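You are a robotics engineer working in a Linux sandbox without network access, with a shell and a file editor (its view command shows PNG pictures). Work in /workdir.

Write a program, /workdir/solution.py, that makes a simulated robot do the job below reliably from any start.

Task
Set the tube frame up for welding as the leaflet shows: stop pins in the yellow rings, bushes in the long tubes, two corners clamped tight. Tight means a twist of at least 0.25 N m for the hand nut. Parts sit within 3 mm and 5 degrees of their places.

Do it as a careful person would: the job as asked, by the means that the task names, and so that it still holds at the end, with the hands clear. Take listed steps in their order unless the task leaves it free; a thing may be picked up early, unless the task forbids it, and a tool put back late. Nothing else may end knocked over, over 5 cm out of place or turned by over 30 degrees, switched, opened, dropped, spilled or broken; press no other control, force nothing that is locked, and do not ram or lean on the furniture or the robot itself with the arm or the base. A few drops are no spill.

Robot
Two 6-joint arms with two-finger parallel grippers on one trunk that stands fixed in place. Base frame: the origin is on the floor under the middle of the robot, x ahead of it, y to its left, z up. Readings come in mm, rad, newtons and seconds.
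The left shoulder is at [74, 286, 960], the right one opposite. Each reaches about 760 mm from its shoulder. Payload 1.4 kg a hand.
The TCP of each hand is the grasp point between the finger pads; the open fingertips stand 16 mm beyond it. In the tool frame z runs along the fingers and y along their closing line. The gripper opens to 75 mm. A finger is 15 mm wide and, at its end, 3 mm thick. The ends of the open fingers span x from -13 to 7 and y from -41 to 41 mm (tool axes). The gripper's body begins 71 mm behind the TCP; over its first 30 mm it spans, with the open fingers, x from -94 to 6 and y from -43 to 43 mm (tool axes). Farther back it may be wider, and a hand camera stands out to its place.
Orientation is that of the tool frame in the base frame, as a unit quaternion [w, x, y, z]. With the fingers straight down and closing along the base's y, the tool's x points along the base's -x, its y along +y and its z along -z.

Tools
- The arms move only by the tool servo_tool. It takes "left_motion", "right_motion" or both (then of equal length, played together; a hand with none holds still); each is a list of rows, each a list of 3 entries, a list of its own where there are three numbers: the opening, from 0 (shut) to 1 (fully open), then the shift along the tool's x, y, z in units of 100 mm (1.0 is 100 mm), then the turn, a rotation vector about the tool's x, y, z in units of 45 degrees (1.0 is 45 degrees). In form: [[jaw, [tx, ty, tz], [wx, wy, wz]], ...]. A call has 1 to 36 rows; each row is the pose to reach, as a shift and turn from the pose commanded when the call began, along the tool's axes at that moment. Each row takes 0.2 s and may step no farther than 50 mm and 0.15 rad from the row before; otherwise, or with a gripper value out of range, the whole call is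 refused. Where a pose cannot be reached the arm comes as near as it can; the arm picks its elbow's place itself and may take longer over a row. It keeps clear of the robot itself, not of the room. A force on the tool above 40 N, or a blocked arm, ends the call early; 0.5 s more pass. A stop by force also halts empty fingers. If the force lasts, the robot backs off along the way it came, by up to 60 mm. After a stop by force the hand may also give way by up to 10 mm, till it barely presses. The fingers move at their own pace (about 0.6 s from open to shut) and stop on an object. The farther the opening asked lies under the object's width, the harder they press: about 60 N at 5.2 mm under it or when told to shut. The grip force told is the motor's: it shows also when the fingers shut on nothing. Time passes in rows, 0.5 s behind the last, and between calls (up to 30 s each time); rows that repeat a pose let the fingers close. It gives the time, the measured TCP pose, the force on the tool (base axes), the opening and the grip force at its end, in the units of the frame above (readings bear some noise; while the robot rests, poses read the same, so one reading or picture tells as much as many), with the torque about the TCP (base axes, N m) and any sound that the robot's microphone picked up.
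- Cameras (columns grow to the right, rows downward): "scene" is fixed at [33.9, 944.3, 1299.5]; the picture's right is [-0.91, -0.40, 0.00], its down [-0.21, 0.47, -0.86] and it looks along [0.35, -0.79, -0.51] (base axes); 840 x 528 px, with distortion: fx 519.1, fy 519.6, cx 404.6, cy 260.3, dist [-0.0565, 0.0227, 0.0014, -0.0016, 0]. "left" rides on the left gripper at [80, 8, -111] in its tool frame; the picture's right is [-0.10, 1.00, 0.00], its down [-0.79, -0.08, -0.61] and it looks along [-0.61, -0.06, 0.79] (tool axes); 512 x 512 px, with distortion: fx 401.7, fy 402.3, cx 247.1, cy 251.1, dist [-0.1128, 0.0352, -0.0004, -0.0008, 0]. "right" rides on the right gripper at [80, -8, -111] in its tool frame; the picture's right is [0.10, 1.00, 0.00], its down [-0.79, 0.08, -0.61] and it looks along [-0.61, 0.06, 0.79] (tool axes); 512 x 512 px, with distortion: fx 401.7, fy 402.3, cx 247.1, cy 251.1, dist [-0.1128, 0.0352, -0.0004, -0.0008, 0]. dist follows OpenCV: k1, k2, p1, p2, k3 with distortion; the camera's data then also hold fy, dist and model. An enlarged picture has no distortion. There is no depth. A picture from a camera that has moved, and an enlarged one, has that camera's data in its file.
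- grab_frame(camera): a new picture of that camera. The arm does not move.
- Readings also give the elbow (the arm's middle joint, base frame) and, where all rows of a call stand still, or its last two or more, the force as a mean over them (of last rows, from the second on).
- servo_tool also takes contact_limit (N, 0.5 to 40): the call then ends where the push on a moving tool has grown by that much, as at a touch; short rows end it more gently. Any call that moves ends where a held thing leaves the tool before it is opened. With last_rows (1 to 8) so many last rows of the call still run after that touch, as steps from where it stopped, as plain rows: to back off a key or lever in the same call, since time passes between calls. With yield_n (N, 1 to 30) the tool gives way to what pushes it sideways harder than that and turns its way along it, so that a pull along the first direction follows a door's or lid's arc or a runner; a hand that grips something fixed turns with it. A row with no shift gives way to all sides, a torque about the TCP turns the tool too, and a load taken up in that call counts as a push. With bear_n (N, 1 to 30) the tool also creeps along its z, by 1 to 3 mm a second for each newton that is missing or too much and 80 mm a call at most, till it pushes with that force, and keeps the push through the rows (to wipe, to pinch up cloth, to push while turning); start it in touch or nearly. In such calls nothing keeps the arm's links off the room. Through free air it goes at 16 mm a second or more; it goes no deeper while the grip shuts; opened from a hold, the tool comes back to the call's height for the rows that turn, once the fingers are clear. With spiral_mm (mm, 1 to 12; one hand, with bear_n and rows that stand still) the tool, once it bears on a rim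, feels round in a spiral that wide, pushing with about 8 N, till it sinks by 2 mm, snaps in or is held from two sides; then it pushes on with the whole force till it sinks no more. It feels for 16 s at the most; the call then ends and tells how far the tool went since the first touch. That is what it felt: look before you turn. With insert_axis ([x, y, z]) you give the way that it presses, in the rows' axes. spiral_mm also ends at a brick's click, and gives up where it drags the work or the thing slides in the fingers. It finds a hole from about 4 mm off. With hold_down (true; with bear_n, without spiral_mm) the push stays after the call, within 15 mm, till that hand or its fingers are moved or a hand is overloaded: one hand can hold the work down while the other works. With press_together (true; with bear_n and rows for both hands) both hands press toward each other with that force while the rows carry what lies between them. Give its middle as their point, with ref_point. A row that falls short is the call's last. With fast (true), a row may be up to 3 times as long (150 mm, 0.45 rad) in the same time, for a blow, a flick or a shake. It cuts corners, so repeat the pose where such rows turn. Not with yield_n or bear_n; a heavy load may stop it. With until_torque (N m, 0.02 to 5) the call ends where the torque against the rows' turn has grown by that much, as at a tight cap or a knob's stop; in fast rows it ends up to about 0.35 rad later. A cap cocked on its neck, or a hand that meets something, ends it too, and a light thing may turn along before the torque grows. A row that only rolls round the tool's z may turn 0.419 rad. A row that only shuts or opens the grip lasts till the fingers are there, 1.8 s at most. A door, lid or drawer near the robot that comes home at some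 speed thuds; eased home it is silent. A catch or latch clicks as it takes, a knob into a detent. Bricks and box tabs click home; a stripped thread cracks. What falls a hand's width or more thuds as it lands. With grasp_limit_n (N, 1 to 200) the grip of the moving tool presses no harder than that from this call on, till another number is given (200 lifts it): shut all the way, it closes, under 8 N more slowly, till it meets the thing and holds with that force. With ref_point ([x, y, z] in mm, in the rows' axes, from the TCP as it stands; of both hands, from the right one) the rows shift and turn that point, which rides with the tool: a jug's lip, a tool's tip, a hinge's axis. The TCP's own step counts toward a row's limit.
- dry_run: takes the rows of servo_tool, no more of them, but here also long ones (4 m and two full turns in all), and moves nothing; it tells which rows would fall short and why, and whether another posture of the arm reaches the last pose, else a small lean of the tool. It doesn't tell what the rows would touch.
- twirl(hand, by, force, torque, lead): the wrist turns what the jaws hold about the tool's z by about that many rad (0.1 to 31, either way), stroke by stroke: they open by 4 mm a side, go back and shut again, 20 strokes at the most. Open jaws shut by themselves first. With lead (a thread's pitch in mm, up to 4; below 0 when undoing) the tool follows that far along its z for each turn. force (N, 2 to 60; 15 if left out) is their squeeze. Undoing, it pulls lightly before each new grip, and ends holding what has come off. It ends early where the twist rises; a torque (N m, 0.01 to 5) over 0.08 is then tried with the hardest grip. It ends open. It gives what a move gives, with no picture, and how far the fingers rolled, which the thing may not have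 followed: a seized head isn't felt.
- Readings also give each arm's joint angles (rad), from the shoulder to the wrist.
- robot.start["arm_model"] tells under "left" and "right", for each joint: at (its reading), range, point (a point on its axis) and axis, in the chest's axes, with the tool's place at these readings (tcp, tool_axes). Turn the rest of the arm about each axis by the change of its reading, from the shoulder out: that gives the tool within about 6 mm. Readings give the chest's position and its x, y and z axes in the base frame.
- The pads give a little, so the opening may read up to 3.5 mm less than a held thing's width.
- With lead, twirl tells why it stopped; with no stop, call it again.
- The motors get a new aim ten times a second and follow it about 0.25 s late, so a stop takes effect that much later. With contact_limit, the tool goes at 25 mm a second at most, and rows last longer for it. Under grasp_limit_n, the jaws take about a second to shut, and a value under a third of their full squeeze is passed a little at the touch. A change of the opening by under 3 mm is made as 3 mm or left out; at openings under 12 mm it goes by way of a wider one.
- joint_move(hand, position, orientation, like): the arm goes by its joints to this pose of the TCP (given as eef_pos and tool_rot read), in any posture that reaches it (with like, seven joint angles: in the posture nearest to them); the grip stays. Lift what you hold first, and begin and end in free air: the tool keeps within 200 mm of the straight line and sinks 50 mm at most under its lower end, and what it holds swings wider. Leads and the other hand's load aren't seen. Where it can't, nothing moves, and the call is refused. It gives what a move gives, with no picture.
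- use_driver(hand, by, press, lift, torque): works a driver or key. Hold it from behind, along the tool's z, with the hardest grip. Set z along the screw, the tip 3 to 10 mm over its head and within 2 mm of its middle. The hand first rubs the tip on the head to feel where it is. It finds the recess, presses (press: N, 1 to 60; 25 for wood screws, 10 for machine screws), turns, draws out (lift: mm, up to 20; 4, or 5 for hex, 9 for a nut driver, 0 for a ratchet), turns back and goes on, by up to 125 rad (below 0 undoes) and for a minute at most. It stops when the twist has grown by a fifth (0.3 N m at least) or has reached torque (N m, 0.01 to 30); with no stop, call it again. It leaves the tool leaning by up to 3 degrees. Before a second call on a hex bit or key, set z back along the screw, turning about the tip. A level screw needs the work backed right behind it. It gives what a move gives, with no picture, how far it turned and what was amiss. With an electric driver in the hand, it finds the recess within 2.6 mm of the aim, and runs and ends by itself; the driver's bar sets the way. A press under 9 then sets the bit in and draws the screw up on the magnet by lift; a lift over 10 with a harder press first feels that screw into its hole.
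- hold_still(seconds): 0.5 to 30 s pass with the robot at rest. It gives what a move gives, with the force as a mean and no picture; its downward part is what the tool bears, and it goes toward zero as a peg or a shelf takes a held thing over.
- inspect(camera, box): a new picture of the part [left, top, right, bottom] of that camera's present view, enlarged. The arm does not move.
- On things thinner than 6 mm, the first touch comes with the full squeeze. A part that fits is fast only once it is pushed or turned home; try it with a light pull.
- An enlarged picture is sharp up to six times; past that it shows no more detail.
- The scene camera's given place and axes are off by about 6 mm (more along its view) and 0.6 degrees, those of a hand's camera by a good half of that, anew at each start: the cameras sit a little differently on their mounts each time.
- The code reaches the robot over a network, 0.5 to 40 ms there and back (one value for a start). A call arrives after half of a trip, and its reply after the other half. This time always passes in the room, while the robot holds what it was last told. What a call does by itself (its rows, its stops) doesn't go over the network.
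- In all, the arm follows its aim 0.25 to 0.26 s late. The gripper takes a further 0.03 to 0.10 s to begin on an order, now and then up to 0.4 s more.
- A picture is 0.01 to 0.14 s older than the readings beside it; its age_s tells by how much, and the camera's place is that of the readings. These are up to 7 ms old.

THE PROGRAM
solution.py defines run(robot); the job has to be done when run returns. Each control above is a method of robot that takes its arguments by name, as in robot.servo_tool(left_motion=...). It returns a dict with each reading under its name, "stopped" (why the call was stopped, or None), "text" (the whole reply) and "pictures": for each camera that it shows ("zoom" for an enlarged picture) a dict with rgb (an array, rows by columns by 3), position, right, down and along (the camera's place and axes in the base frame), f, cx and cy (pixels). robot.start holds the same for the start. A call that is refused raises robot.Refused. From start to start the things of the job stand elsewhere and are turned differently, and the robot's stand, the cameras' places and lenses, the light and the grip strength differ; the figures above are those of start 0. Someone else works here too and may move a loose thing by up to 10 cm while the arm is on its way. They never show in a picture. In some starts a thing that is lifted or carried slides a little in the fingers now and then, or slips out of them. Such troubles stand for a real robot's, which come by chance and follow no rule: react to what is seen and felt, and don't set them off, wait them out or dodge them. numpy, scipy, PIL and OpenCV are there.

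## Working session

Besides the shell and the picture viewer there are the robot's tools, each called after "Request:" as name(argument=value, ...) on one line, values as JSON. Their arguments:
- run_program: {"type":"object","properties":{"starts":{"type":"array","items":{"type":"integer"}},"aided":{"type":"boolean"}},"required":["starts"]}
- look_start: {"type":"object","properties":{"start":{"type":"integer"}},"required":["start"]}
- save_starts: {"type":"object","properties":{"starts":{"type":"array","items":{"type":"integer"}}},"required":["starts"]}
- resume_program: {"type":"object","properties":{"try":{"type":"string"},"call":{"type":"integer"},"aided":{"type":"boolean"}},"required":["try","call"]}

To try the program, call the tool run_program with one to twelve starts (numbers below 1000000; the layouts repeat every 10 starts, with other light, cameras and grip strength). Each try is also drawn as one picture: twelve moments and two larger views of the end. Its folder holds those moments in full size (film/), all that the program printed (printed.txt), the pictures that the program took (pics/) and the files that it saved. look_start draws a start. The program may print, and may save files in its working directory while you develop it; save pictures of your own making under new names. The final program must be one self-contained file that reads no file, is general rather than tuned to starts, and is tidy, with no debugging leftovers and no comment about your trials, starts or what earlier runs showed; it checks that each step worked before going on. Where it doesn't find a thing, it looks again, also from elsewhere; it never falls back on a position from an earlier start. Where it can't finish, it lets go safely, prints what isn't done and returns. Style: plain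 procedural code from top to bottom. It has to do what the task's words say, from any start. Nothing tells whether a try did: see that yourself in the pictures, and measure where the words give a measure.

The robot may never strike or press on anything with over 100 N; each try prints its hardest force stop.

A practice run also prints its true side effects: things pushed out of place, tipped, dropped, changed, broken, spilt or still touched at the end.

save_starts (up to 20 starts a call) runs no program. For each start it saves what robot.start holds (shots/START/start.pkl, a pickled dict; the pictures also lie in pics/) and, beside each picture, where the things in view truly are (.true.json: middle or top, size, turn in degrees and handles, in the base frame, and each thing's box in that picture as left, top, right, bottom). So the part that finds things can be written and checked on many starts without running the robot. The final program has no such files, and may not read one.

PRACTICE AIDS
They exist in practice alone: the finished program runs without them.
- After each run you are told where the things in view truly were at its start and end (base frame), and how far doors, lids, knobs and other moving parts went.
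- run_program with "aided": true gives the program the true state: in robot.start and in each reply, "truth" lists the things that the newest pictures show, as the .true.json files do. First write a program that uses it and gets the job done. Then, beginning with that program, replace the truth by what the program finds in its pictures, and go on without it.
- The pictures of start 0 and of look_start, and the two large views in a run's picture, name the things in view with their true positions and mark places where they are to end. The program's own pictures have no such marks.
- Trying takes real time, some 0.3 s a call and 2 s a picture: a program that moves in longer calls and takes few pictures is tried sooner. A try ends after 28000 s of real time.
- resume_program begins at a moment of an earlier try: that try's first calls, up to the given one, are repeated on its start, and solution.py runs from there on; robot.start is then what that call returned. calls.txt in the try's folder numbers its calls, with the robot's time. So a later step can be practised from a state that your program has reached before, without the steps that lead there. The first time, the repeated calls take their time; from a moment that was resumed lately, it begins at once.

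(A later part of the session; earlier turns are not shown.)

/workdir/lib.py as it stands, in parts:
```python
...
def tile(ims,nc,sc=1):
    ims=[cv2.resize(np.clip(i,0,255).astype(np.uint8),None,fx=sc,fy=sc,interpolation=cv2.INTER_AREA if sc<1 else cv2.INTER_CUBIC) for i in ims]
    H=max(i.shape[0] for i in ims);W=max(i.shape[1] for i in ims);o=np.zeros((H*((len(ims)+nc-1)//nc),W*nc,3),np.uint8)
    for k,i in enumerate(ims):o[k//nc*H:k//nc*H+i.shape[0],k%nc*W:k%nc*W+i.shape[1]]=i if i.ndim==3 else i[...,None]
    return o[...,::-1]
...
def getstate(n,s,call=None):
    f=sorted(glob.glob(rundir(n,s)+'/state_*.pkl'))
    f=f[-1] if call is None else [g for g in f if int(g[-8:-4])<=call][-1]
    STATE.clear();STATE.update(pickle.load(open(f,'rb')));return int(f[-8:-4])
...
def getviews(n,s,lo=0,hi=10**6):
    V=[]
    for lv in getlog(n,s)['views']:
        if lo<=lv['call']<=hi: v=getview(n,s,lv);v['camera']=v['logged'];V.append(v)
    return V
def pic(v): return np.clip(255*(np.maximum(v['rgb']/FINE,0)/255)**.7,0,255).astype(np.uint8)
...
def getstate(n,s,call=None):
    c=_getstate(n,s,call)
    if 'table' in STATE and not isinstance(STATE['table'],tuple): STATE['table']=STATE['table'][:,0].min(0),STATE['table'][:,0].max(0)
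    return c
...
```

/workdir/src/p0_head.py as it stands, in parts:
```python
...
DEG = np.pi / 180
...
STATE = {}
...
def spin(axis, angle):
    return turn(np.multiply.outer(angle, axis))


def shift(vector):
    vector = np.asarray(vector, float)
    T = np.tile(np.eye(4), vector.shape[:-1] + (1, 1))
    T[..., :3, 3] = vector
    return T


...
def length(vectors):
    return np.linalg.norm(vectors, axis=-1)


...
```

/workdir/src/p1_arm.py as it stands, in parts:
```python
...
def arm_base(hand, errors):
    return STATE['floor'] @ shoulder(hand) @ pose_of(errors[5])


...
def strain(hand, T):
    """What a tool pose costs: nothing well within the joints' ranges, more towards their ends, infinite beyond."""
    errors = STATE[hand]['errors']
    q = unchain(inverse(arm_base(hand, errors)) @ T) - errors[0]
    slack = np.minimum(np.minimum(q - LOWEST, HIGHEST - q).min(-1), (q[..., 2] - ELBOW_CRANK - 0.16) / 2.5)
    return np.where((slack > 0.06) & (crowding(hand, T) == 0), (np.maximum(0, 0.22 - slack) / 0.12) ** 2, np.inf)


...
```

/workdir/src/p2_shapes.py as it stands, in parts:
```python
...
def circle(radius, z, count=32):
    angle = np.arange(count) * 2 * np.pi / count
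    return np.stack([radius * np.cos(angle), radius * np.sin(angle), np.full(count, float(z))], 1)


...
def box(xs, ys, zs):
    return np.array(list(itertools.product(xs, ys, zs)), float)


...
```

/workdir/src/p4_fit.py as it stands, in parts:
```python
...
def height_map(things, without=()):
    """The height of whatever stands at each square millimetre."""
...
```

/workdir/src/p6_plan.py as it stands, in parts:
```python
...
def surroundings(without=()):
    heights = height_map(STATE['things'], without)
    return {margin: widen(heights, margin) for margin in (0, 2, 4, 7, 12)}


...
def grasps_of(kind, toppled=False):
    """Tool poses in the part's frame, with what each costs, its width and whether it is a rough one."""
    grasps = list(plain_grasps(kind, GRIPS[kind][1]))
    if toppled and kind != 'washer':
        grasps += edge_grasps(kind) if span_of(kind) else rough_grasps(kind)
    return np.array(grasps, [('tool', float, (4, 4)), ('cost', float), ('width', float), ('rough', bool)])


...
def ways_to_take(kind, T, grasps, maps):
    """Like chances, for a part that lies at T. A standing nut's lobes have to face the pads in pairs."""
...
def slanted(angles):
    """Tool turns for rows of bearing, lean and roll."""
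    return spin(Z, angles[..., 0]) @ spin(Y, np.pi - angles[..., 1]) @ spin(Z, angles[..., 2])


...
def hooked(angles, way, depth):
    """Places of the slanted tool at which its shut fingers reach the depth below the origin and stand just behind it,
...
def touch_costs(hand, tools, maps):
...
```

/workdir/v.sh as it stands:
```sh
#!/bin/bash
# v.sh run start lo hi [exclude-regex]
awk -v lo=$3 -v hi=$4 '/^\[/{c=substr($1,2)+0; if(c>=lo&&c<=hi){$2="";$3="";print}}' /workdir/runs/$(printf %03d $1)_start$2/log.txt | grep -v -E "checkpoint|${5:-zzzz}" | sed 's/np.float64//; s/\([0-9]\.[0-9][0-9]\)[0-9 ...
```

```bash
cd /workdir; ./v.sh 26 88 440 700 'dip|pushed|sight|grip|closed|trim|settled|shove|touch|drawn|REVIEWED' 150 | tail -42; cat src/p1_arm.py
```

```text
[470 MOVE short tube [ 68.99 479.46 -21.5 ] [ 0. 125.3] left 2.8 [-6/-6>0/0 gaps [8, 8]]
[473 seen short tube 1.08 [-0. 0. 0.04] [ 1.75 4. -1.25]
[497 PUT short tube 1.06 [ 0. -0. 0.09] [ 3.51 0.52 -0.19]
[497 MOVE bush [ -52.68 -316.92 -15. ] [-75.19 -0.89] right 0.7 [19/0>20/0 gaps [8, 8]]
[501 seen bush 0.84 [ 0. -0. 0.] [ 2.25 0.17 -1.68]
[516 PUT bush 0.97 [ 0. 0. -0.] [ 0.63 0.94 -1.45]
[516 MOVE bush [ 273.82 -497.26 -15. ] [75.54 -0.49] right 4.6 [53/0>53/0 gaps [8, 5]]
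[518 seen bush 0.71 [ 0. 0. -0.] [ 3.78 -1.35 -1.11]
[524 REPLY | stopped in row 7 (right hand): the held thing left the tool; the commanded pose is now the measured one
[524 MISHAP the right arm stopped: stopped in row 7 (right hand): the held thing left the tool; the commanded pose is now the measured one
[535 DRAG bush [ 204.16 -510.15 -15. ] [ 0. 0. -1.] right 104.9 104.5 14 [-42.29 -15.39 0. ] [ 340. 35. -120.]
[538 seen bush 0.97 [0. 0. 0.] [-0.19 0.31 -2.38]
[549 DRAGGED [ 170.17 -522.83 -15. 0. 0. 0. -1. ] [ 161.87 -525.54 -15. 0. 0. 0. -1. ]
[549 DRAG bush [ 170.17 -522.83 -15. ] [ 0. 0. -1.] right 104.74 104.5 14 [-44.32 -7.81 0. ] [ 350. 25. -105.]
[551 seen bush 0.95 [0. 0. 0.] [ 0.25 -0.58 -2.15]
[570 DRAGGED [ 135.11 -531.33 -15. 0. 0. 0. -1. ] [ 125.85 -530.64 -15. 0. 0. 0. -1. ]
[570 DRAG bush [ 135.11 -531.33 -15. ] [ 0. 0. -1.] right 104.67 104.5 14 [-38.97 22.5 0. ] [ 0. 20. 120.]
[573 seen bush 0.9 [-0. 0. 0.] [-0.62 0.75 -0.6 ]
[587 DRAGGED [ 104.8 -508.44 -15. -0. -0. 0. -1. ] [ 96.14 -508.83 -15. 0. 0. 0. -1. ]
[587 DRAG bush [ 104.8 -508.44 -15. ] [-0. 0. -1.] right 104.6 104.5 14 [-45. 0. 0.] [ 350. 10. -105.]
[589 seen bush 0.96 [ 0. -0. -0.] [-0.27 -0.88 -1.57]
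[606 DRAGGED [ 80.87 -507.5 -15. 0. 0. -0. -1. ] [ 59.8 -508.44 -15. -0. -0. 0. -1. ]
[606 DRAG bush [ 80.87 -507.5 -15. ] [ 0. -0. -1.] right 104.6 104.5 14 [-42.29 15.39 0. ] [ 10. 10. 120.]
[608 seen bush 0.8 [-0. 0. -0.] [-0.54 -0.67 -0.58]
[622 DRAGGED [ 39.83 -492.57 -15. 0. 0. -0. -1. ] [ 38.59 -492.11 -15. 0. 0. -0. -1. ]
[622 DRAG bush [ 39.83 -492.57 -15. ] [ 0. -0. -1.] right 104.6 104.5 14 [-22.5 38.97 0. ] [ 270. 10. -120.]
[624 seen bush 1.0 [0. 0. 0.] [ 0.36 -0.6 -1.95]
[637 DRAGGED [ 18.97 -455.01 -15. -0. -0. 0. -1. ] [ 17.33 -453.6 -15. 0. 0. -0. -1. ]
[637 DRAG bush [ 18.97 -455.01 -15. ] [-0. 0. -1.] right 104.6 104.5 14 [ 7.81 44.32 0. ] [ 230. 10. -120.]
[639 seen bush 0.99 [-0. 0. 0.] [ 0.69 -0.96 -2.6 ]
[650 DRAGGED [ 26.4 -416.13 -15. 0. 0. 0. -1. ] [ 26.78 -410.69 -15. -0. -0. 0. -1. ]
[650 DRAG bush [ 26.4 -416.13 -15. ] [ 0. 0. -1.] right 104.6 104.5 14 [ 0. 45. 0.] [ 240. 10. -120.]
[652 seen bush 0.99 [-0. 0. 0.] [-0.73 0.69 -1.35]
[664 DRAGGED [ 26.18 -375.14 -15. -0. -0. 0. -1. ] [ 26.4 -371.13 -15. 0. 0. 0. -1. ]
[664 DRAG bush [ 26.18 -375.14 -15. ] [-0. 0. -1.] right 104.6 104.5 14 [ 0. 45. 0.] [ 240. 10. -120.]
[666 seen bush 0.99 [-0. 0. 0.] [ 1.37 -0.73 -1.3 ]
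[677 DRAGGED [ 25.32 -336.17 -15. 0. 0. 0. -1. ] [ 26.18 -330.14 -15. -0. -0. 0. -1. ]
[677 DRAG bush [ 25.32 -336.17 -15. ] [ 0. 0. -1.] right 104.6 104.5 14 [-7.81 44.32 0. ] [ 250. 10. -120.]
[679 seen bush 1.0 [-0. 0. 0.] [-0.2 0.13 -1.52]
[694 DRAGGED [ 18.71 -295.75 -15. 0. 0. -0. -1. ] [ 17.51 -291.85 -15. 0. 0. 0. -1. ]
[694 DRAG bush [ 18.71 -295.75 -15. ] [ 0. -0. -1.] right 104.6 104.5 14 [ 0. 45. 0.] [ 260. 10. -105.]
[696 seen bush 0.91 [0. 0. 0.] [ 1.06 0.19 -1.77]
# ---------------------------------------------------------------- the arm's model

SIDE = {'left': 1, 'right': -1}
LOWEST = np.array([-2.58, -1.535, 0.26, -1.535, 0.035, -2.059])
HIGHEST = np.array([2.58, 2.059, 3.054, 1.535, 3.106, 2.059])
UPPER_ARM, FOREARM, ELBOW_CRANK = 264.0, np.hypot(245, 60), np.arctan2(60, 245)
STIFFNESS = np.array([80e3, 80e3, 80e3, 10e3, 10e3, 10e3])
FRICTION_LAG = np.array([0.2, 0.7, 0.38, 0.25, 0.38, 0.33]) * DEG
MOUNT = {'left': pose_of(np.array([80, 8, -111, -0.4962, -0.5473, 1.6018])),
         'right': pose_of(np.array([80, -8, -111, -0.5333, -0.4835, 1.4155]))}
# Rows: joint offsets, sag per N m, play along the drive, play under weight, camera mount, shoulder.
ERROR_MEAN = np.array([[0, .8, 0, 1.4, 0, 0], [0, .05, -.02, .44, .11, 0], [-.18, -.05, -.02, -.02, -.05, -.02],
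                       [0, 0, 0, .1, .16, 0], [0, 0, 0, 0, 0, 0], [0, 0, 0, 0, -.9, 0]]) * DEG
ERROR_SPREAD = np.array([[.01, .8, .8, 3, 1.5, 4], [0, .05, .05, .25, .2, 0], [.08, .06, .05, .05, .05, .05],
                         [0, 0, 0, .15, .15, 0], [2.2 / DEG, 2.2 / DEG, 4.5 / DEG, .3, .3, .3],
                         [30 / DEG, 30 / DEG, 30 / DEG, .3, .35, 8]]) * DEG


def shoulder(hand):
    return shift([60, 300 * SIDE[hand], 960])


def chain(q):
    """The frames behind the joints 2 to 5, and the tool's, seen from the shoulder."""
    upper = spin(Z, q[..., 0]) @ shift([20, 0, 0]) @ spin(Y, q[..., 1])
    fore = upper @ shift([0, 0, UPPER_ARM]) @ spin(Y, q[..., 2] - np.pi / 2)
    pitch = fore @ shift([245, 0, 60]) @ spin(Y, q[..., 3] - np.pi / 2)
    wrist = pitch @ shift([0, 0, -74]) @ spin(X, np.pi / 2 - q[..., 4])
    return upper, fore, pitch, wrist, wrist @ spin(Z, -q[..., 5]) @ spin(Y, np.pi) @ shift([44, 0, 166.3])


def unchain(T):
    """Joint angles for tool poses seen from the shoulder; beyond reach the elbow comes out straight."""
    x, y, z = T[..., :3, 0], T[..., :3, 1], T[..., :3, 2]
    wrist = T[..., :3, 3] - 44 * x - 166.3 * z
    q1 = np.arctan2(wrist[..., 1], wrist[..., 0])
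    c, s = np.cos(q1), np.sin(q1)
    pitch = np.arctan2(z[..., 0] * c + z[..., 1] * s, -z[..., 2])
    q5 = np.arccos(np.clip(z[..., 1] * c - z[..., 0] * s, -1, 1))
    axis = np.stack([np.cos(pitch) * c, np.cos(pitch) * s, np.sin(pitch)], -1)
    q6 = np.arctan2((y * axis).sum(-1), -(x * axis).sum(-1))
    out, up = length(wrist[..., :2]) - 20 - 74 * np.sin(pitch), wrist[..., 2] + 74 * np.cos(pitch)
    bend = np.arccos(np.clip((out ** 2 + up ** 2 - UPPER_ARM ** 2 - FOREARM ** 2) / (2 * UPPER_ARM * FOREARM), -1, 1))
    q2 = np.arctan2(out, up) - np.arctan2(FOREARM * np.sin(bend), UPPER_ARM + FOREARM * np.cos(bend))
    q3 = bend + ELBOW_CRANK
    return np.stack([q1, q2, q3, np.pi - pitch - q2 - q3, q5, q6], -1)


def weight_torques(q):
    """What the arm's own weight puts on each joint, less its usual value, in N m."""
    frames = chain(q)
    a, b, c, d, _ = (T[..., :3, 3] for T in frames)
    masses = [(1, (a + b) / 2, 1.0), (2, b, 0.5), (2, (b + c) / 2, 0.7), (3, c, 0.4), (4, d, 0.4),
              (4, d + 70 * frames[4][..., :3, 2], 0.7)]
    torques = np.zeros(q.shape) - [0, 10, 4.7, 0, 0, 0]
    for joint, T in enumerate(frames[:4], 1):
        axis = T[..., :3, 1] if joint < 4 else -T[..., :3, 0]
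        for link, middle, kg in masses:
            if link >= joint:
                torques[..., joint] += (np.cross(middle - T[..., :3, 3], -9.81e-3 * kg * Z) * axis).sum(-1)
    return torques


def joint_errors(errors, torques, drive):
    return errors[0] + errors[1] * torques + errors[2] * drive + errors[3] * np.tanh(torques / 0.1)


def arm_base(hand, errors):
    return STATE['floor'] @ shoulder(hand) @ pose_of(errors[5])


def true_tool(hand, q, drive=0.0):
    """Where the tool truly is when the motors read q; drive is the way each motor last pushed."""
    errors = STATE[hand]['errors']
    return arm_base(hand, errors) @ chain(q + joint_errors(errors, weight_torques(q), drive))[-1]


def joints_for(hand, T, drive=0.0):
    errors = STATE[hand]['errors']
    q = unchain(inverse(arm_base(hand, errors)) @ T)
    return q - joint_errors(errors, weight_torques(q - errors[0]), drive)


def within_range(q):
    """The nearest joint angles that may be commanded; a straight elbow would read as a great force."""
    return np.clip(q, np.maximum(LOWEST + 0.01, [-9, -9, ELBOW_CRANK + 0.22, -9, -9, -9]), HIGHEST - 0.01)


def crowding(hand, T):
    """By how much the hand's camera comes too near to the arm's own shoulder."""
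    camera = T[..., :3, 3] + T[..., :3, :3] @ [95, 0, -125]
    return np.maximum(0, 100 - length(camera[..., :2] - arm_base(hand, STATE[hand]['errors'])[:2, 3]))


def strain(hand, T):
    """What a tool pose costs: nothing well within the joints' ranges, more towards their ends, infinite beyond."""
    errors = STATE[hand]['errors']
    q = unchain(inverse(arm_base(hand, errors)) @ T) - errors[0]
    slack = np.minimum(np.minimum(q - LOWEST, HIGHEST - q).min(-1), (q[..., 2] - ELBOW_CRANK - 0.16) / 2.5)
    return np.where((slack > 0.06) & (crowding(hand, T) == 0), (np.maximum(0, 0.22 - slack) / 0.12) ** 2, np.inf)


def slopes(q):
    """How the tool moves along and about its own axes with each joint."""
    return step_of(inverse(chain(q)[-1]) @ chain(q + 1e-5 * np.eye(6))[-1]).T / 1e-5


def mount(hand):
    return MOUNT[hand] @ pose_of(STATE[hand]['errors'][4])
```

```bash
cd /workdir; grep -E "(MOVE|DRAG|DRAGGED) (washer )?\[ *2[0-9][0-9]" runs/0[12]*_start*2/log.txt | grep -E "washer" | cut -c6-170; cat > t95.py <<'E'
from lib import *
getstate(26,82,733)
H=height_map(STATE['things']);im=np.clip((H+40)*3,0,255).astype(np.uint8);im=np.dstack([im]*3)
w=[t for t in STATE['things'] if t['kind']=='washer' and not t['placed']][0]
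print(STATE['table'],arm_base('right',STATE['right']['errors'])[:3,3],STATE['right']['errors'][0]/DEG)
maps=surroundings([w])
for x in range(120,300,10):
  for y in range(-600,-200,10):
    T=shift([x,y,-29.5]);c=ways_to_take('washer',T,grasps_of('washer'),maps)[0].min()
    if np.isfinite(c): cv2.circle(im,(x+450,y+800),3,(0,255,0) if c<4.5 else (255,255,0) if c<8 else (255,100,0),-1)
for p in ((263,-405),(257,-460),(258,-528),(259,-547)): cv2.circle(im,(p[0]+450,p[1]+800),13,(255,0,255),1)
V=getviews(26,82,733,790);V=[v for v in V if v['call'] in (735,758,774)]
cv2.imwrite('/tmp/m.png',tile([im[150:710,300:860]]+[pic(v) for v in V],4,.6))
E
python3 t95.py
```

```text
020_start42/log.txt:[1276 1922s 36:24] DRAG washer [ 263.12 -405.39  -29.5 ] [-0. -0.  1.] right 4.97 1.14 0 [-83.71  14.76   0.  ] [55.  29.5]
020_start42/log.txt:[1293 1960s 37:08] DRAG washer [ 258.88 -407.59  -29.5 ] [-0.  0.  1.] right 5.04 1.44 0 [-65.   0.   0.] [60.  40.5]
023_start62/log.txt:[788 1255s 21:08] DRAG washer [ 262.7  -404.37  -29.5 ] [-0. -0.  1.] right 20.38 18.23 8.1 [-11.29 -64.01   0.  ] [  0.  60. -90.]
023_start62/log.txt:[812 1298s 22:14] DRAG washer [ 258.32 -462.09  -29.5 ] [-0. -0.  1.] right 13.14 6.31 2.89 [-57.85 -68.94   0.  ] [ 10.  60. -60.]
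024_start72/log.txt:[680 1098s 24:39] DRAG washer [ 265.12 -404.97  -29.5 ] [-0.  0.  1.] right 21.11 18.12 8.1 [-7.81 44.32  0.  ] [ 10.  60. -75.]
024_start72/log.txt:[700 1136s 25:18] DRAG washer [ 256.46 -359.73  -29.5 ] [-0. -0.  1.] right 7.02 2.82 8.1 [-77.94 -45.     0.  ] [340.  60.  75.]
026_start82/log.txt:[733 1149s 56:12] DRAG washer [ 263.25 -405.35  -29.5 ] [-0. -0.  1.] right 20.58 18.33 8.1 [-11.29 -64.01   0.  ] [  0.  60. -90.]
026_start82/log.txt:[754 1190s 56:47] DRAG washer [ 257.2  -460.62  -29.5 ] [-0.  0.  1.] right 20.4 16.56 8.1 [-30.78 -84.57   0.  ] [  0.  60. -60.]
026_start82/log.txt:[772 1230s 57:25] DRAG washer [ 258.33 -527.98  -29.5 ] [-0. -0.  1.] right 24.85 22.1 8.1 [ -0. -25.   0.] [  0.  60. -90.]
(array([-193.96, -552.5 ]), array([263.25, 425.22])) [-458.5  -349.67  181.48] [-0.    0.78 -0.29  3.3   0.2   1.78]
```

View /tmp/m.png

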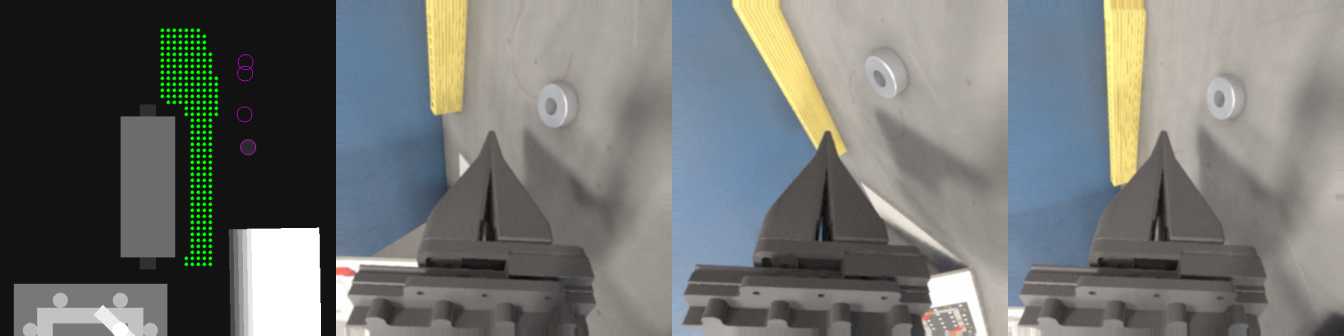

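```bash
cd /workdir; ./v.sh 20 42 1276 1330 'dip|pushed|sight|grip|closed|settled|shove' 150 | head -24; grep -n -A32 "^def drag" runs/020_start42/solution.py | grep -v '"""' | cut -c1-170; ./v.sh 23 62 788 840 'dip|pushed|sight|grip|closed|settled|shove|trim' 150; grep -h -E " DRAG " runs/02[3-6]_start*/log.txt | grep -v "104\.5" | cut -d']' -f2- | awk '{$1=$1;print}' | cut -c1-130 | sort | head -60
```

```text
[1276 PUT washer 1.02 [-0. -0. -0.] [-0.38 -0.19 0.15]
[1276 DRAG washer [ 263.12 -405.39 -29.5 ] [-0. -0. 1.] right 4.97 1.14 0 [-83.71 14.76 0. ] [55. 29.5]
[1278 seen washer 1.07 [-0. -0. -0.] [-0.27 -2.86 -0.71]
[1279 trim [2.45 0.91 0. 0. ] [-0.09 1.19 -1.24 0.05 -0.45 -0.25]
[1280 trim [-0.2 -2.79 0. 0. ] [-0.28 1.1 -1.11 0.45 -0.49 -0.28]
[1281 trim [-0.94 0.59 0. 0. ] [-0.15 1.02 -0.91 0.6 0.09 -0.25]
[1282 touch [ 0.66 0.65 -0.48 -0.56 -0.89 -0.17] [-0.14 1.35 -0.79 0.57 -0.13 -0.28]
[1284 drawn [ 0.91 -0.15 6.84] [-0.21 0.65 -0.22 5.38 -0.44 -0.28]
[1293 REVIEWED 3 {'washer': 0} [('washer', (0.97), array([ 259., -408., -30.]), array([-0., 0., 1.]))]
[1293 DRAGGED [ 258.88 -407.59 -29.5 -0. -0. 0. 1. ] [ 179.41 -390.63 -29.5 0. -0. -0. 1. ]
[1293 DRAG washer [ 258.88 -407.59 -29.5 ] [-0. 0. 1.] right 5.04 1.44 0 [-65. 0. 0.] [60. 40.5]
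[1295 seen washer 1.06 [-0. -0. 0.] [ 0.87 0.15 -0.7 ]
[1296 trim [0.33 1.92 0. 0. ] [-0.22 1.39 -1.58 0.32 -0.39 -0.44]
[1297 trim [-0.59 1.19 0. 0. ] [-0.14 1.26 -1.31 0.3 -0.29 -0.46]
[1298 touch [ 0.6 -1.09 -2.36 0.11 -0.07 -0.33] [-0.15 1.49 -1.58 0.44 -0.29 -0.1 ]
[1299 drawn [ 1.84 -0.73 3.41] [-0.41 0.99 0.6 4.65 -0.49 -0.72]
[1308 REVIEWED 3 {'washer': 0} [('washer', (1.01), array([ 196., -407., -30.]), array([-0., -0., 1.]))]
[1308 DRAGGED [ 196.22 -406.95 -29.5 -0. -0. -0. 1. ] [ 193.88 -407.59 -29.5 -0. -0. 0. 1. ]
[1308 MOVE washer [ 196.22 -406.95 -29.5 ] [-50. 100.] right 3.4 [44/0>44/0 gaps [8, 8]]
[1310 seen washer 1.04 [ 0. -0. 0.] [-0.47 -2.41 0.61]
[1311 trim [-0.22 1.91 0. 0. ] [-0.24 1.29 -0.72 0.23 -0.24 -0.29]
[1312 trim [2.01 0.52 0.07 0. ] [-0.24 1.25 -0.22 -0.4 -0.52 -0.02]
[1313 trim [ 0.87 -1.1 0.37 -0. ] [-0.32 1.18 -0.31 -0.22 -0.5 -0.09]
[1318 trim [ 2.43 -0.52 -4.09 -0. ] [-0.1 -1.17 0.51 -0.67 0.06 0.29]
1659:def drag(plan):
1661-    hand, thing, point = plan['hand'], plan['thing'], plan['point']
1662-    press = 3 + 1.4 * WEIGHTS[thing['kind']]
1663-    travel(hand, hover(hand, plan['stroke'][0], np.vstack([BODY, finger_points(0, 0)]), 35), 0)
1664-    moved = sight_part(hand, thing)
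1665-    stroke = shift(gap_between(moved @ plan['stroke'][0], plan['stroke'][0], point)) @ plan['stroke']
1666-    approach(hand, shift(9 * Z) @ stroke[0], point, (1.5, 3))
1667-    glide(hand, [shift(-3 * Z) @ stroke[0]], 0.2, point)
1668-    say('  touch', off(hand, stroke[0], point), (STATE[hand]['command'] - STATE[hand]['read']) / DEG)  # DBG
1669-    path = joints_for(hand, np.concatenate([line(start, end) for start, end in zip(stroke, stroke[1:])]))
1670-    steer(hand, np.vstack([pressing(hand, path[:1], point, -press * Z),
1671-                           pressing(hand, path, point, press * (0.3 * unit(plan['way']) - Z))]), 0.15)
1672-    say('  drawn', gap_to(hand, stroke[-1], point), (STATE[hand]['command'] - STATE[hand]['read']) / DEG)  # DBG
1673-    relax(hand)
1674-    rise(hand, 45)
1675-    thing['T'] = shift(0.7 * plan['way']) @ thing['T']
1676-    review(thing, 110)
1677-    say('  DRAGGED', *[np.r_[t['T'][:3, 3], yaw_of(t['T']) / DEG, t['T'][:3, 2]] for t in STATE['things'][-1:] + [dict(T=plan['end'])]])  # DBG
1678-
1679-
1680-# ---------------------------------------------------------------- screwing the nuts down
1681-
1682-def plan_strokes(nut):
1684-    grasps, plans = grasps_of('nut')[0], []
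1685-    tools = (shift(nut['T'][:3, 3]) @ spin(Z, np.arange(36) * 10 * DEG))[:, None] @ grasps
1686-    roomy = room_for(tools.reshape(-1, 4, 4), GRIPS['nut'][0] + 6, surroundings([nut])).reshape(36, -1) < 2
1687-    for hand in SIDE:
1688-        free = roomy & (np.maximum(strain(hand, tools), strain(hand, shift(45 * Z) @ tools)) < 1.2)
1689-        strokes = (strokes_from(free) - 10) // 60 * 60
1690-        worth = strokes + 100 * grasps[:, 2, 2] ** 2 - 10 * STATE[hand]['parked'] - 5 * strain(hand, tools).clip(0, 9)
1691-        first, grasp = np.unravel_index(worth.argmax(), worth.shape)
[788 PUT washer 0.9 [ 0. -0. 0.] [-0.16 -0.16 0.67]
[788 DRAG washer [ 262.7 -404.37 -29.5 ] [-0. -0. 1.] right 20.38 18.23 8.1 [-11.29 -64.01 0. ] [ 0. 60. -90.]
[791 seen washer 1.06 [ 0. -0. 0.] [ 1.09 -0.76 -0.61]
[800 touch [-0.04 -0.88 3.18 0.38 0.3 0.01] [-0.05 1.36 -0.97 -0.13 0.03 -0.08]
[801 drawn [-1.36 -8.43 2.16] [-0.75 -0.27 0.81 0.56 0.9 -0.35]
[812 REVIEWED 3 {'washer': 0} [('washer', (0.93), array([ 258., -462., -30.]), array([-0., -0., 1.]))]
[812 DRAGGED [ 258.32 -462.09 -29.5 0. -0. -0. 1. ] [ 251.41 -468.39 -29.5 -0. -0. -0. 1. ]
[812 DRAG washer [ 258.32 -462.09 -29.5 ] [-0. -0. 1.] right 13.14 6.31 2.89 [-57.85 -68.94 0. ] [ 10. 60. -60.]
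[815 seen washer 0.96 [ 0. -0. 0.] [ 1.5 1.06 -0.34]
[820 touch [-0.58 0.47 0.45 -0.37 -0.27 0.2 ] [-0.03 1.22 -0.43 -0.55 -0.24 -0.2 ]
[821 drawn [-0.44 -0.87 0.32] [-0.34 -0.25 0.31 1.2 0.22 -0.2 ]
[831 REVIEWED 3 {'washer': 0} [('washer', (0.95), array([ 199., -532., -30.]), array([-0., -0., 1.]))]
[831 DRAGGED [ 199.4 -532.24 -29.5 -0. -0. -0. 1. ] [ 200.47 -531.04 -29.5 0. -0. -0. 1. ]
[831 MOVE washer [ 199.4 -532.24 -29.5 ] [-50. 100.] right 4.2 [50/0>50/0 gaps [8, 8]]
[833 seen washer 0.97 [-0. -0. -0.] [ 1.45 -0.27 -0.68]
DRAG bar [ 181.97 -179.74 -27. ] [-0. -0. 1.] right 7.42 6.38 14 [-45. 0. 0.] [ 0. 40. 90.]
DRAG bar [ 182.54 -179.3 -27. ] [0. 0. 1.] right 9.59 9.0 14 [-24.62 -4.34 0. ] [10. 40. 90.]
DRAG bar [ 182.94 -181.1 -27. ] [-0. -0. 1.] right 7.52 6.5 14 [-45. 0. 0.] [ 0. 40. 75.]
DRAG bar [ 183.27 -180.32 -27. ] [-0. 0. 1.] right 7.99 7.2 8 [-45. 0. 0.] [ 50. 45. -60.]
DRAG bar [ 233.82 -288.43 -27. ] [0. 0. 1.] right 4.21 3.62 14 [-61.08 22.23 0. ] [350. 40. 90.]
DRAG bar [ 233.99 -289.04 -27. ] [-0. 0. 1.] right 4.27 3.67 14 [-61.08 22.23 0. ] [350. 40. 90.]
DRAG bar [ 234.67 -289.3 -27. ] [-0. -0. 1.] right 4.3 3.7 14 [-61.08 22.23 0. ] [350. 40. 90.]
DRAG bar [ 234.97 -289.17 -27. ] [0. 0. 1.] right 4.28 3.68 14 [-61.08 22.23 0. ] [350. 40. 90.]
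DRAG bar [ 254.73 -312.59 -27. ] [ 0. -0. 1.] right 2.52 2.19 14 [-44.32 -7.81 0. ] [340. 25. 75.]
DRAG bar [ 316.24 -329. -27. ] [0. 0. 1.] right 4.91 3.56 14 [-32.5 56.29 0. ] [ 10. 50. -45.]
DRAG bar [ 316.79 -340.81 -27. ] [ 0. -0. 1.] right 4.35 3.65 14 [-23.49 -8.55 0. ] [350. 45. 75.]
DRAG bar [ 317.09 -343.29 -27. ] [ 0. -0. 1.] right 4.84 4.0 14 [-23.49 -8.55 0. ] [350. 50. 75.]
DRAG bar [ 333.48 -337.13 -27. ] [0. 0. 1.] right 12.24 9.81 8 [-65. 0. 0.] [ 30. 60. -75.]
DRAG bar [ 336.89 -338.33 -27. ] [-0. -0. 1.] right 14.51 12.83 8 [-61.08 22.23 0. ] [340. 55. -90.]
DRAG bar [ 337.05 -338.29 -27. ] [ 0. -0. 1.] right 13.36 10.21 8 [-65. 0. 0.] [ 30. 60. -75.]
DRAG bush [ 61.58 -200.7 -23. ] [0.22 0.96 0.19] right 11.22 11.11 24 [-45. 0. 0.] [ 40. 10. 120.]
DRAG bush [ 62.33 -201.11 -23. ] [0.19 0.96 0.19] right 3.91 3.8 24 [-64.01 -11.29 0. ] [ 50. 5. 120.]
DRAG bush [149.51 -2.1 -23. ] [-0.76 -0.62 0.19] left 8.02 7.4 24 [ 7.81 44.32 0. ] [320. 40. -30.]
DRAG long tube [ -2.55 193.14 -21.5 ] [0. 0. 1.] left 1.9 0.5 4.44 [ 0. 45. 0.] [10. 20. 15.]
DRAG long tube [ -2.95 193. -21.5 ] [0. 0. 1.] left 1.9 0.5 4.44 [ 0. 45. 0.] [10. 20. 15.]
DRAG long tube [ -3.1 193.06 -21.5 ] [-0. 0. 1.] left 1.9 0.5 4.44 [ 0. 45. 0.] [10. 20. 15.]
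DRAG long tube [ -3.33 193.89 -21.5 ] [0. 0. 1.] left 1.9 0.5 4.44 [ 0. 45. 0.] [10. 20. 15.]
DRAG long tube [-146.33 126.17 -21.5 ] [ 1. -0. -0.] left 3.96 3.86 14 [-23.49 -8.55 0. ] [ 50. 10. 120.]
DRAG long tube [-24.2 197.93 -21.5 ] [ 0. -0. 1.] left 1.9 0.5 4.44 [ 0. 45. 0.] [10. 20. 15.]
DRAG nut [ 249.82 -226.82 -19. ] [-0. 0. 1.] right 7.3 3.17 8 [-77.94 45. 0. ] [ 30. 65. -75.]
DRAG nut [ 250.73 -228.6 -19. ] [0. 0. 1.] right 8.16 3.74 8 [-77.94 45. 0. ] [ 30. 65. -75.]
DRAG nut [ 250.85 -228.52 -19. ] [-0. 0. 1.] right 8.02 3.74 8 [-77.94 45. 0. ] [ 30. 65. -75.]
DRAG pin [ 172.79 -477.12 -22. ] [-0.63 -0.78 0. ] right 4.31 2.98 24 [-57.85 -68.94 0. ] [340. 40. 60.]
DRAG pin [ 174. -117.49 -22. ] [-0.12 0.99 0. ] right 14.2 12.92 8 [ 0. 65. 0.] [ 20. 35. 105.]
DRAG pin [ 200.72 -486.02 -22. ] [-0.16 -0.99 -0. ] right 6.46 5.61 8 [-24.62 4.34 0. ] [350. 50. -90.]
DRAG pin [ 201.08 -488.55 -22. ] [-0.11 -0.99 -0. ] right 6.84 5.95 8 [-24.62 4.34 0. ] [350. 50. -90.]
DRAG pin [ 203.03 -483.78 -22. ] [-0.19 -0.98 -0. ] right 7.41 6.57 8 [-25. 0. 0.] [ 0. 50. -90.]
DRAG pin [ 213.47 -365.78 -22. ] [ 0.51 -0.86 0. ] right 4.19 2.93 24 [-38.97 -22.5 0. ] [350. 50. 75.]
DRAG pin [ 250.84 -454.14 -22. ] [-0.19 -0.98 -0. ] right 11.79 8.54 8 [-77.94 -45. 0. ] [340. 65. 75.]
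DRAG pin [ 251.5 -453.93 -22. ] [-0.21 -0.98 -0. ] right 11.83 8.56 8 [-77.94 -45. 0. ] [340. 65. 75.]
DRAG pin [ 251.81 -454.43 -22. ] [-0.19 -0.98 -0. ] right 11.88 8.55 8 [-77.94 -45. 0. ] [340. 65. 75.]
DRAG pin [ 254.86 -454.58 -22. ] [-0.19 -0.98 -0. ] right 13.92 8.96 8 [-112.76 -41.04 0. ] [330. 65. 75.]
DRAG pin [146.77 -69.21 -22. ] [-0.32 -0.95 -0. ] left 6.72 5.19 8 [30.78 84.57 0. ] [280. 50. 30.]
DRAG pin [146.82 23.4 -22. ] [ 0.63 0.78 -0. ] left 6.07 4.78 24 [22.23 61.08 0. ] [ 320. 25. -120.]
DRAG pin [147.42 -53.63 -22. ] [-0.12 -0.99 0. ] left 5.03 3.44 24 [ 20.84 118.18 0. ] [300. 35. 45.]
DRAG pin [148.19 -54.77 -22. ] [-0.14 -0.99 -0. ] left 8.07 7.36 8 [ 20.84 118.18 0. ] [310. 35. 45.]
DRAG pin [178.48 -71.17 -22. ] [0.05 1. 0. ] left 6.35 5.42 8 [ 0. 90. 0.] [320. 45. 45.]
DRAG pin [194.27 -95.81 -22. ] [ 0.68 0.74 -0. ] left 10.69 8.37 8 [-20.84 118.18 0. ] [310. 50. 60.]
DRAG pin [194.61 -95.19 -22. ] [ 0.67 0.74 -0. ] left 10.76 8.4 8 [-20.84 118.18 0. ] [310. 50. 60.]
DRAG pin [194.89 -95.27 -22. ] [ 0.68 0.73 -0. ] left 10.4 8.36 8 [-20.84 118.18 0. ] [320. 50. 60.]
DRAG pin [195.69 -93.97 -22. ] [ 0.66 0.75 -0. ] left 10.45 8.42 8 [-20.84 118.18 0. ] [320. 50. 60.]
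DRAG washer [ 162.28 -139.4 -29.5 ] [-0. 0. 1.] right 2.2 1.43 8.1 [ 15.39 -42.29 0. ] [40. 40. 30.]
DRAG washer [ 162.63 -139.7 -29.5 ] [ 0. -0. 1.] right 2.21 1.43 8.1 [ 15.39 -42.29 0. ] [40. 40. 30.]
DRAG washer [ 256.17 -374.45 -29.5 ] [0. 0. 1.] right 2.66 1.6 8.1 [-49.79 -41.78 0. ] [350. 45. 60.]
DRAG washer [ 256.46 -359.73 -29.5 ] [-0. -0. 1.] right 7.02 2.82 8.1 [-77.94 -45. 0. ] [340. 60. 75.]
DRAG washer [ 257.2 -460.62 -29.5 ] [-0. 0. 1.] right 20.4 16.56 8.1 [-30.78 -84.57 0. ] [ 0. 60. -60.]
DRAG washer [ 258.32 -462.09 -29.5 ] [-0. -0. 1.] right 13.14 6.31 2.89 [-57.85 -68.94 0. ] [ 10. 60. -60.]
DRAG washer [ 258.33 -527.98 -29.5 ] [-0. -0. 1.] right 24.85 22.1 8.1 [ -0. -25. 0.] [ 0. 60. -90.]
DRAG washer [ 258.9 -475.95 -29.5 ] [-0. -0. 1.] right 3.89 2.06 8.1 [-56.29 -32.5 0. ] [340. 60. 75.]
DRAG washer [ 259.79 -372.86 -29.5 ] [-0. 0. 1.] right 2.79 1.54 8.1 [-61.08 -22.23 0. ] [ 20. 45. -90.]
DRAG washer [ 260.1 -475.22 -29.5 ] [-0. 0. 1.] right 3.91 2.08 8.1 [-56.29 -32.5 0. ] [340. 60. 75.]
DRAG washer [ 260.13 -475.72 -29.5 ] [ 0. -0. 1.] right 3.92 2.08 8.1 [-56.29 -32.5 0. ] [340. 60. 75.]
DRAG washer [ 262.7 -404.37 -29.5 ] [-0. -0. 1.] right 20.38 18.23 8.1 [-11.29 -64.01 0. ] [ 0. 60. -90.]
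DRAG washer [ 263.25 -405.35 -29.5 ] [-0. -0. 1.] right 20.58 18.33 8.1 [-11.29 -64.01 0. ] [ 0. 60. -90.]
DRAG washer [ 265.12 -404.97 -29.5 ] [-0. 0. 1.] right 21.11 18.12 8.1 [-7.81 44.32 0. ] [ 10. 60. -75.]
```

```bash
cd /workdir; cat > t96.py <<'E'
from lib import *
for n,s,c in ((26,82,733),(23,62,788),(24,72,680),(26,82,754),(26,82,772)):
    getstate(n,s,c);w=[t for t in STATE['things'] if t['kind']=='washer' and not t['placed']][0]
    maps=surroundings([w]);whole=surroundings();base=arm_base('right',STATE['right']['errors'])[:3,3]
    print(s,c,w['T'][:3,3],'dist',length((w['T'][:3,3]-base)[:2]),base[2])
    every=box(range(-40,41,5),np.arange(45,76,2.5),range(-120,121,15))*DEG
    for depth in (2,3,4,6):
      out=[]
      for deg in (150,165,180,195,210):
        way=spin(Z,deg*DEG)[:3,0];touch=w['T'][:3,3]-13*way+4*Z
        places,risk=hooked(every,way,depth);tools=shift(touch+places+4*way)@slanted(every)
        c_=touch_costs('right',tools,maps)+strain('right',shift(35*Z)@tools)
        i=c_.argmin();out.append('%d: %.1f %s'%(deg,c_[i],(every[i]/DEG).round(1)) if np.isfinite(c_[i]) else '-')
      print('  ',depth,out)
E
python3 t96.py
```

```text
82 733 [ 263.25 -405.35  -29.5 ] dist 723.8931641370303 181.4750343638413
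   2 ['150: 0.3 [-15.   62.5  90. ]', '165: 0.5 [ 10.   62.5 -75. ]', '180: 0.5 [ 10.   62.5 -90. ]', '195: 0.3 [ 10.   62.5 -90. ]', '210: 0.3 [  5.   62.5 -90. ]']
   3 ['150: 0.6 [-15.   62.5  90. ]', '165: 0.7 [-15.   62.5  90. ]', '180: 0.9 [  5.   62.5 -90. ]', '195: 0.6 [ 10.   62.5 -90. ]', '210: 0.4 [ 10.   62.5 -90. ]']
   4 ['150: 0.8 [-20.   62.5  90. ]', '165: 1.1 [-15.   62.5  90. ]', '180: 1.4 [-20.   62.5  75. ]', '195: 1.0 [ 10.   62.5 -90. ]', '210: 0.6 [ 10.   62.5 -90. ]']
   6 ['150: 2.8 [ 10.  60. -75.]', '-', '-', '-', '210: 2.0 [-20.  60.  75.]']
62 788 [ 262.7  -404.37  -29.5 ] dist 723.176879711471 181.53347052354928
   2 ['150: 0.4 [ 10.   62.5 -75. ]', '165: 0.3 [-15.   62.5  90. ]', '180: 0.4 [ 10.   62.5 -90. ]', '195: 0.3 [ 10.   62.5 -90. ]', '210: 0.2 [ 10.   62.5 -90. ]']
   3 ['150: 0.5 [-15.   62.5  90. ]', '165: 0.6 [-15.   62.5  90. ]', '180: 0.8 [  5.   62.5 -90. ]', '195: 0.5 [ 10.   62.5 -90. ]', '210: 0.3 [ 10.   62.5 -90. ]']
   4 ['150: 0.7 [-20.   62.5  90. ]', '165: 1.0 [-15.   62.5  90. ]', '180: 1.3 [-20.   62.5  75. ]', '195: 0.9 [ 10.   62.5 -90. ]', '210: 0.6 [ 10.   62.5 -90. ]']
   6 ['150: 2.6 [ 10.  60. -75.]', '-', '-', '-', '210: 1.9 [-20.  60.  75.]']
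72 680 [ 265.12 -404.97  -29.5 ] dist 725.6883495183748 181.76571252838144
   2 ['150: 0.5 [-15.   62.5  90. ]', '165: 0.5 [-15.   62.5  90. ]', '180: 0.7 [ 10.   62.5 -90. ]', '195: 0.5 [ 10.   62.5 -90. ]', '210: 0.3 [ 10.   62.5 -90. ]']
   3 ['150: 0.8 [-15.   62.5  90. ]', '165: 0.9 [-15.   62.5  90. ]', '180: 1.1 [  5.   62.5 -90. ]', '195: 0.8 [ 10.   62.5 -90. ]', '210: 0.5 [ 10.   62.5 -90. ]']
   4 ['150: 1.1 [-20.   62.5  90. ]', '165: 1.4 [-15.   62.5  90. ]', '180: 1.8 [-20.   62.5  75. ]', '195: 1.3 [ 10.   62.5 -90. ]', '210: 0.8 [ 10.   62.5 -90. ]']
   6 ['-', '-', '-', '-', '210: 2.6 [-20.  60.  75.]']
82 754 [ 257.2  -460.62  -29.5 ] dist 724.2471632554634 181.4750343638413
   2 ['150: 0.3 [-25.   62.5  90. ]', '165: 0.5 [-20.   62.5  90. ]', '180: 0.5 [  5.   62.5 -90. ]', '195: 0.3 [  5.   62.5 -90. ]', '210: 0.2 [  5.   62.5 -90. ]']
   3 ['150: 0.6 [-25.   62.5  90. ]', '165: 0.9 [-20.   62.5  90. ]', '180: 0.8 [  0.   62.5 -90. ]', '195: 0.6 [  5.   62.5 -90. ]', '210: 0.3 [  5.   62.5 -90. ]']
   4 ['150: 1.0 [-25.   62.5  90. ]', '165: 1.4 [-20.   62.5  90. ]', '180: 1.3 [  0.   62.5 -90. ]', '195: 0.9 [  5.   62.5 -90. ]', '210: 0.6 [  5.   62.5 -90. ]']
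   6 ['-', '-', '-', '-', '210: 1.9 [-25.  60.  75.]']
82 772 [ 258.33 -527.98  -29.5 ] dist 738.6694099508948 181.4750343638413
   2 ['-', '-', '-', '195: 2.6 [  0.   62.5 -90. ]', '210: 1.8 [  0.   62.5 -90. ]']
   3 ['-', '-', '-', '-', '210: 2.5 [  5.   62.5 -90. ]']
   4 ['-', '-', '-', '-', '-']
   6 ['-', '-', '-', '-', '-']
```

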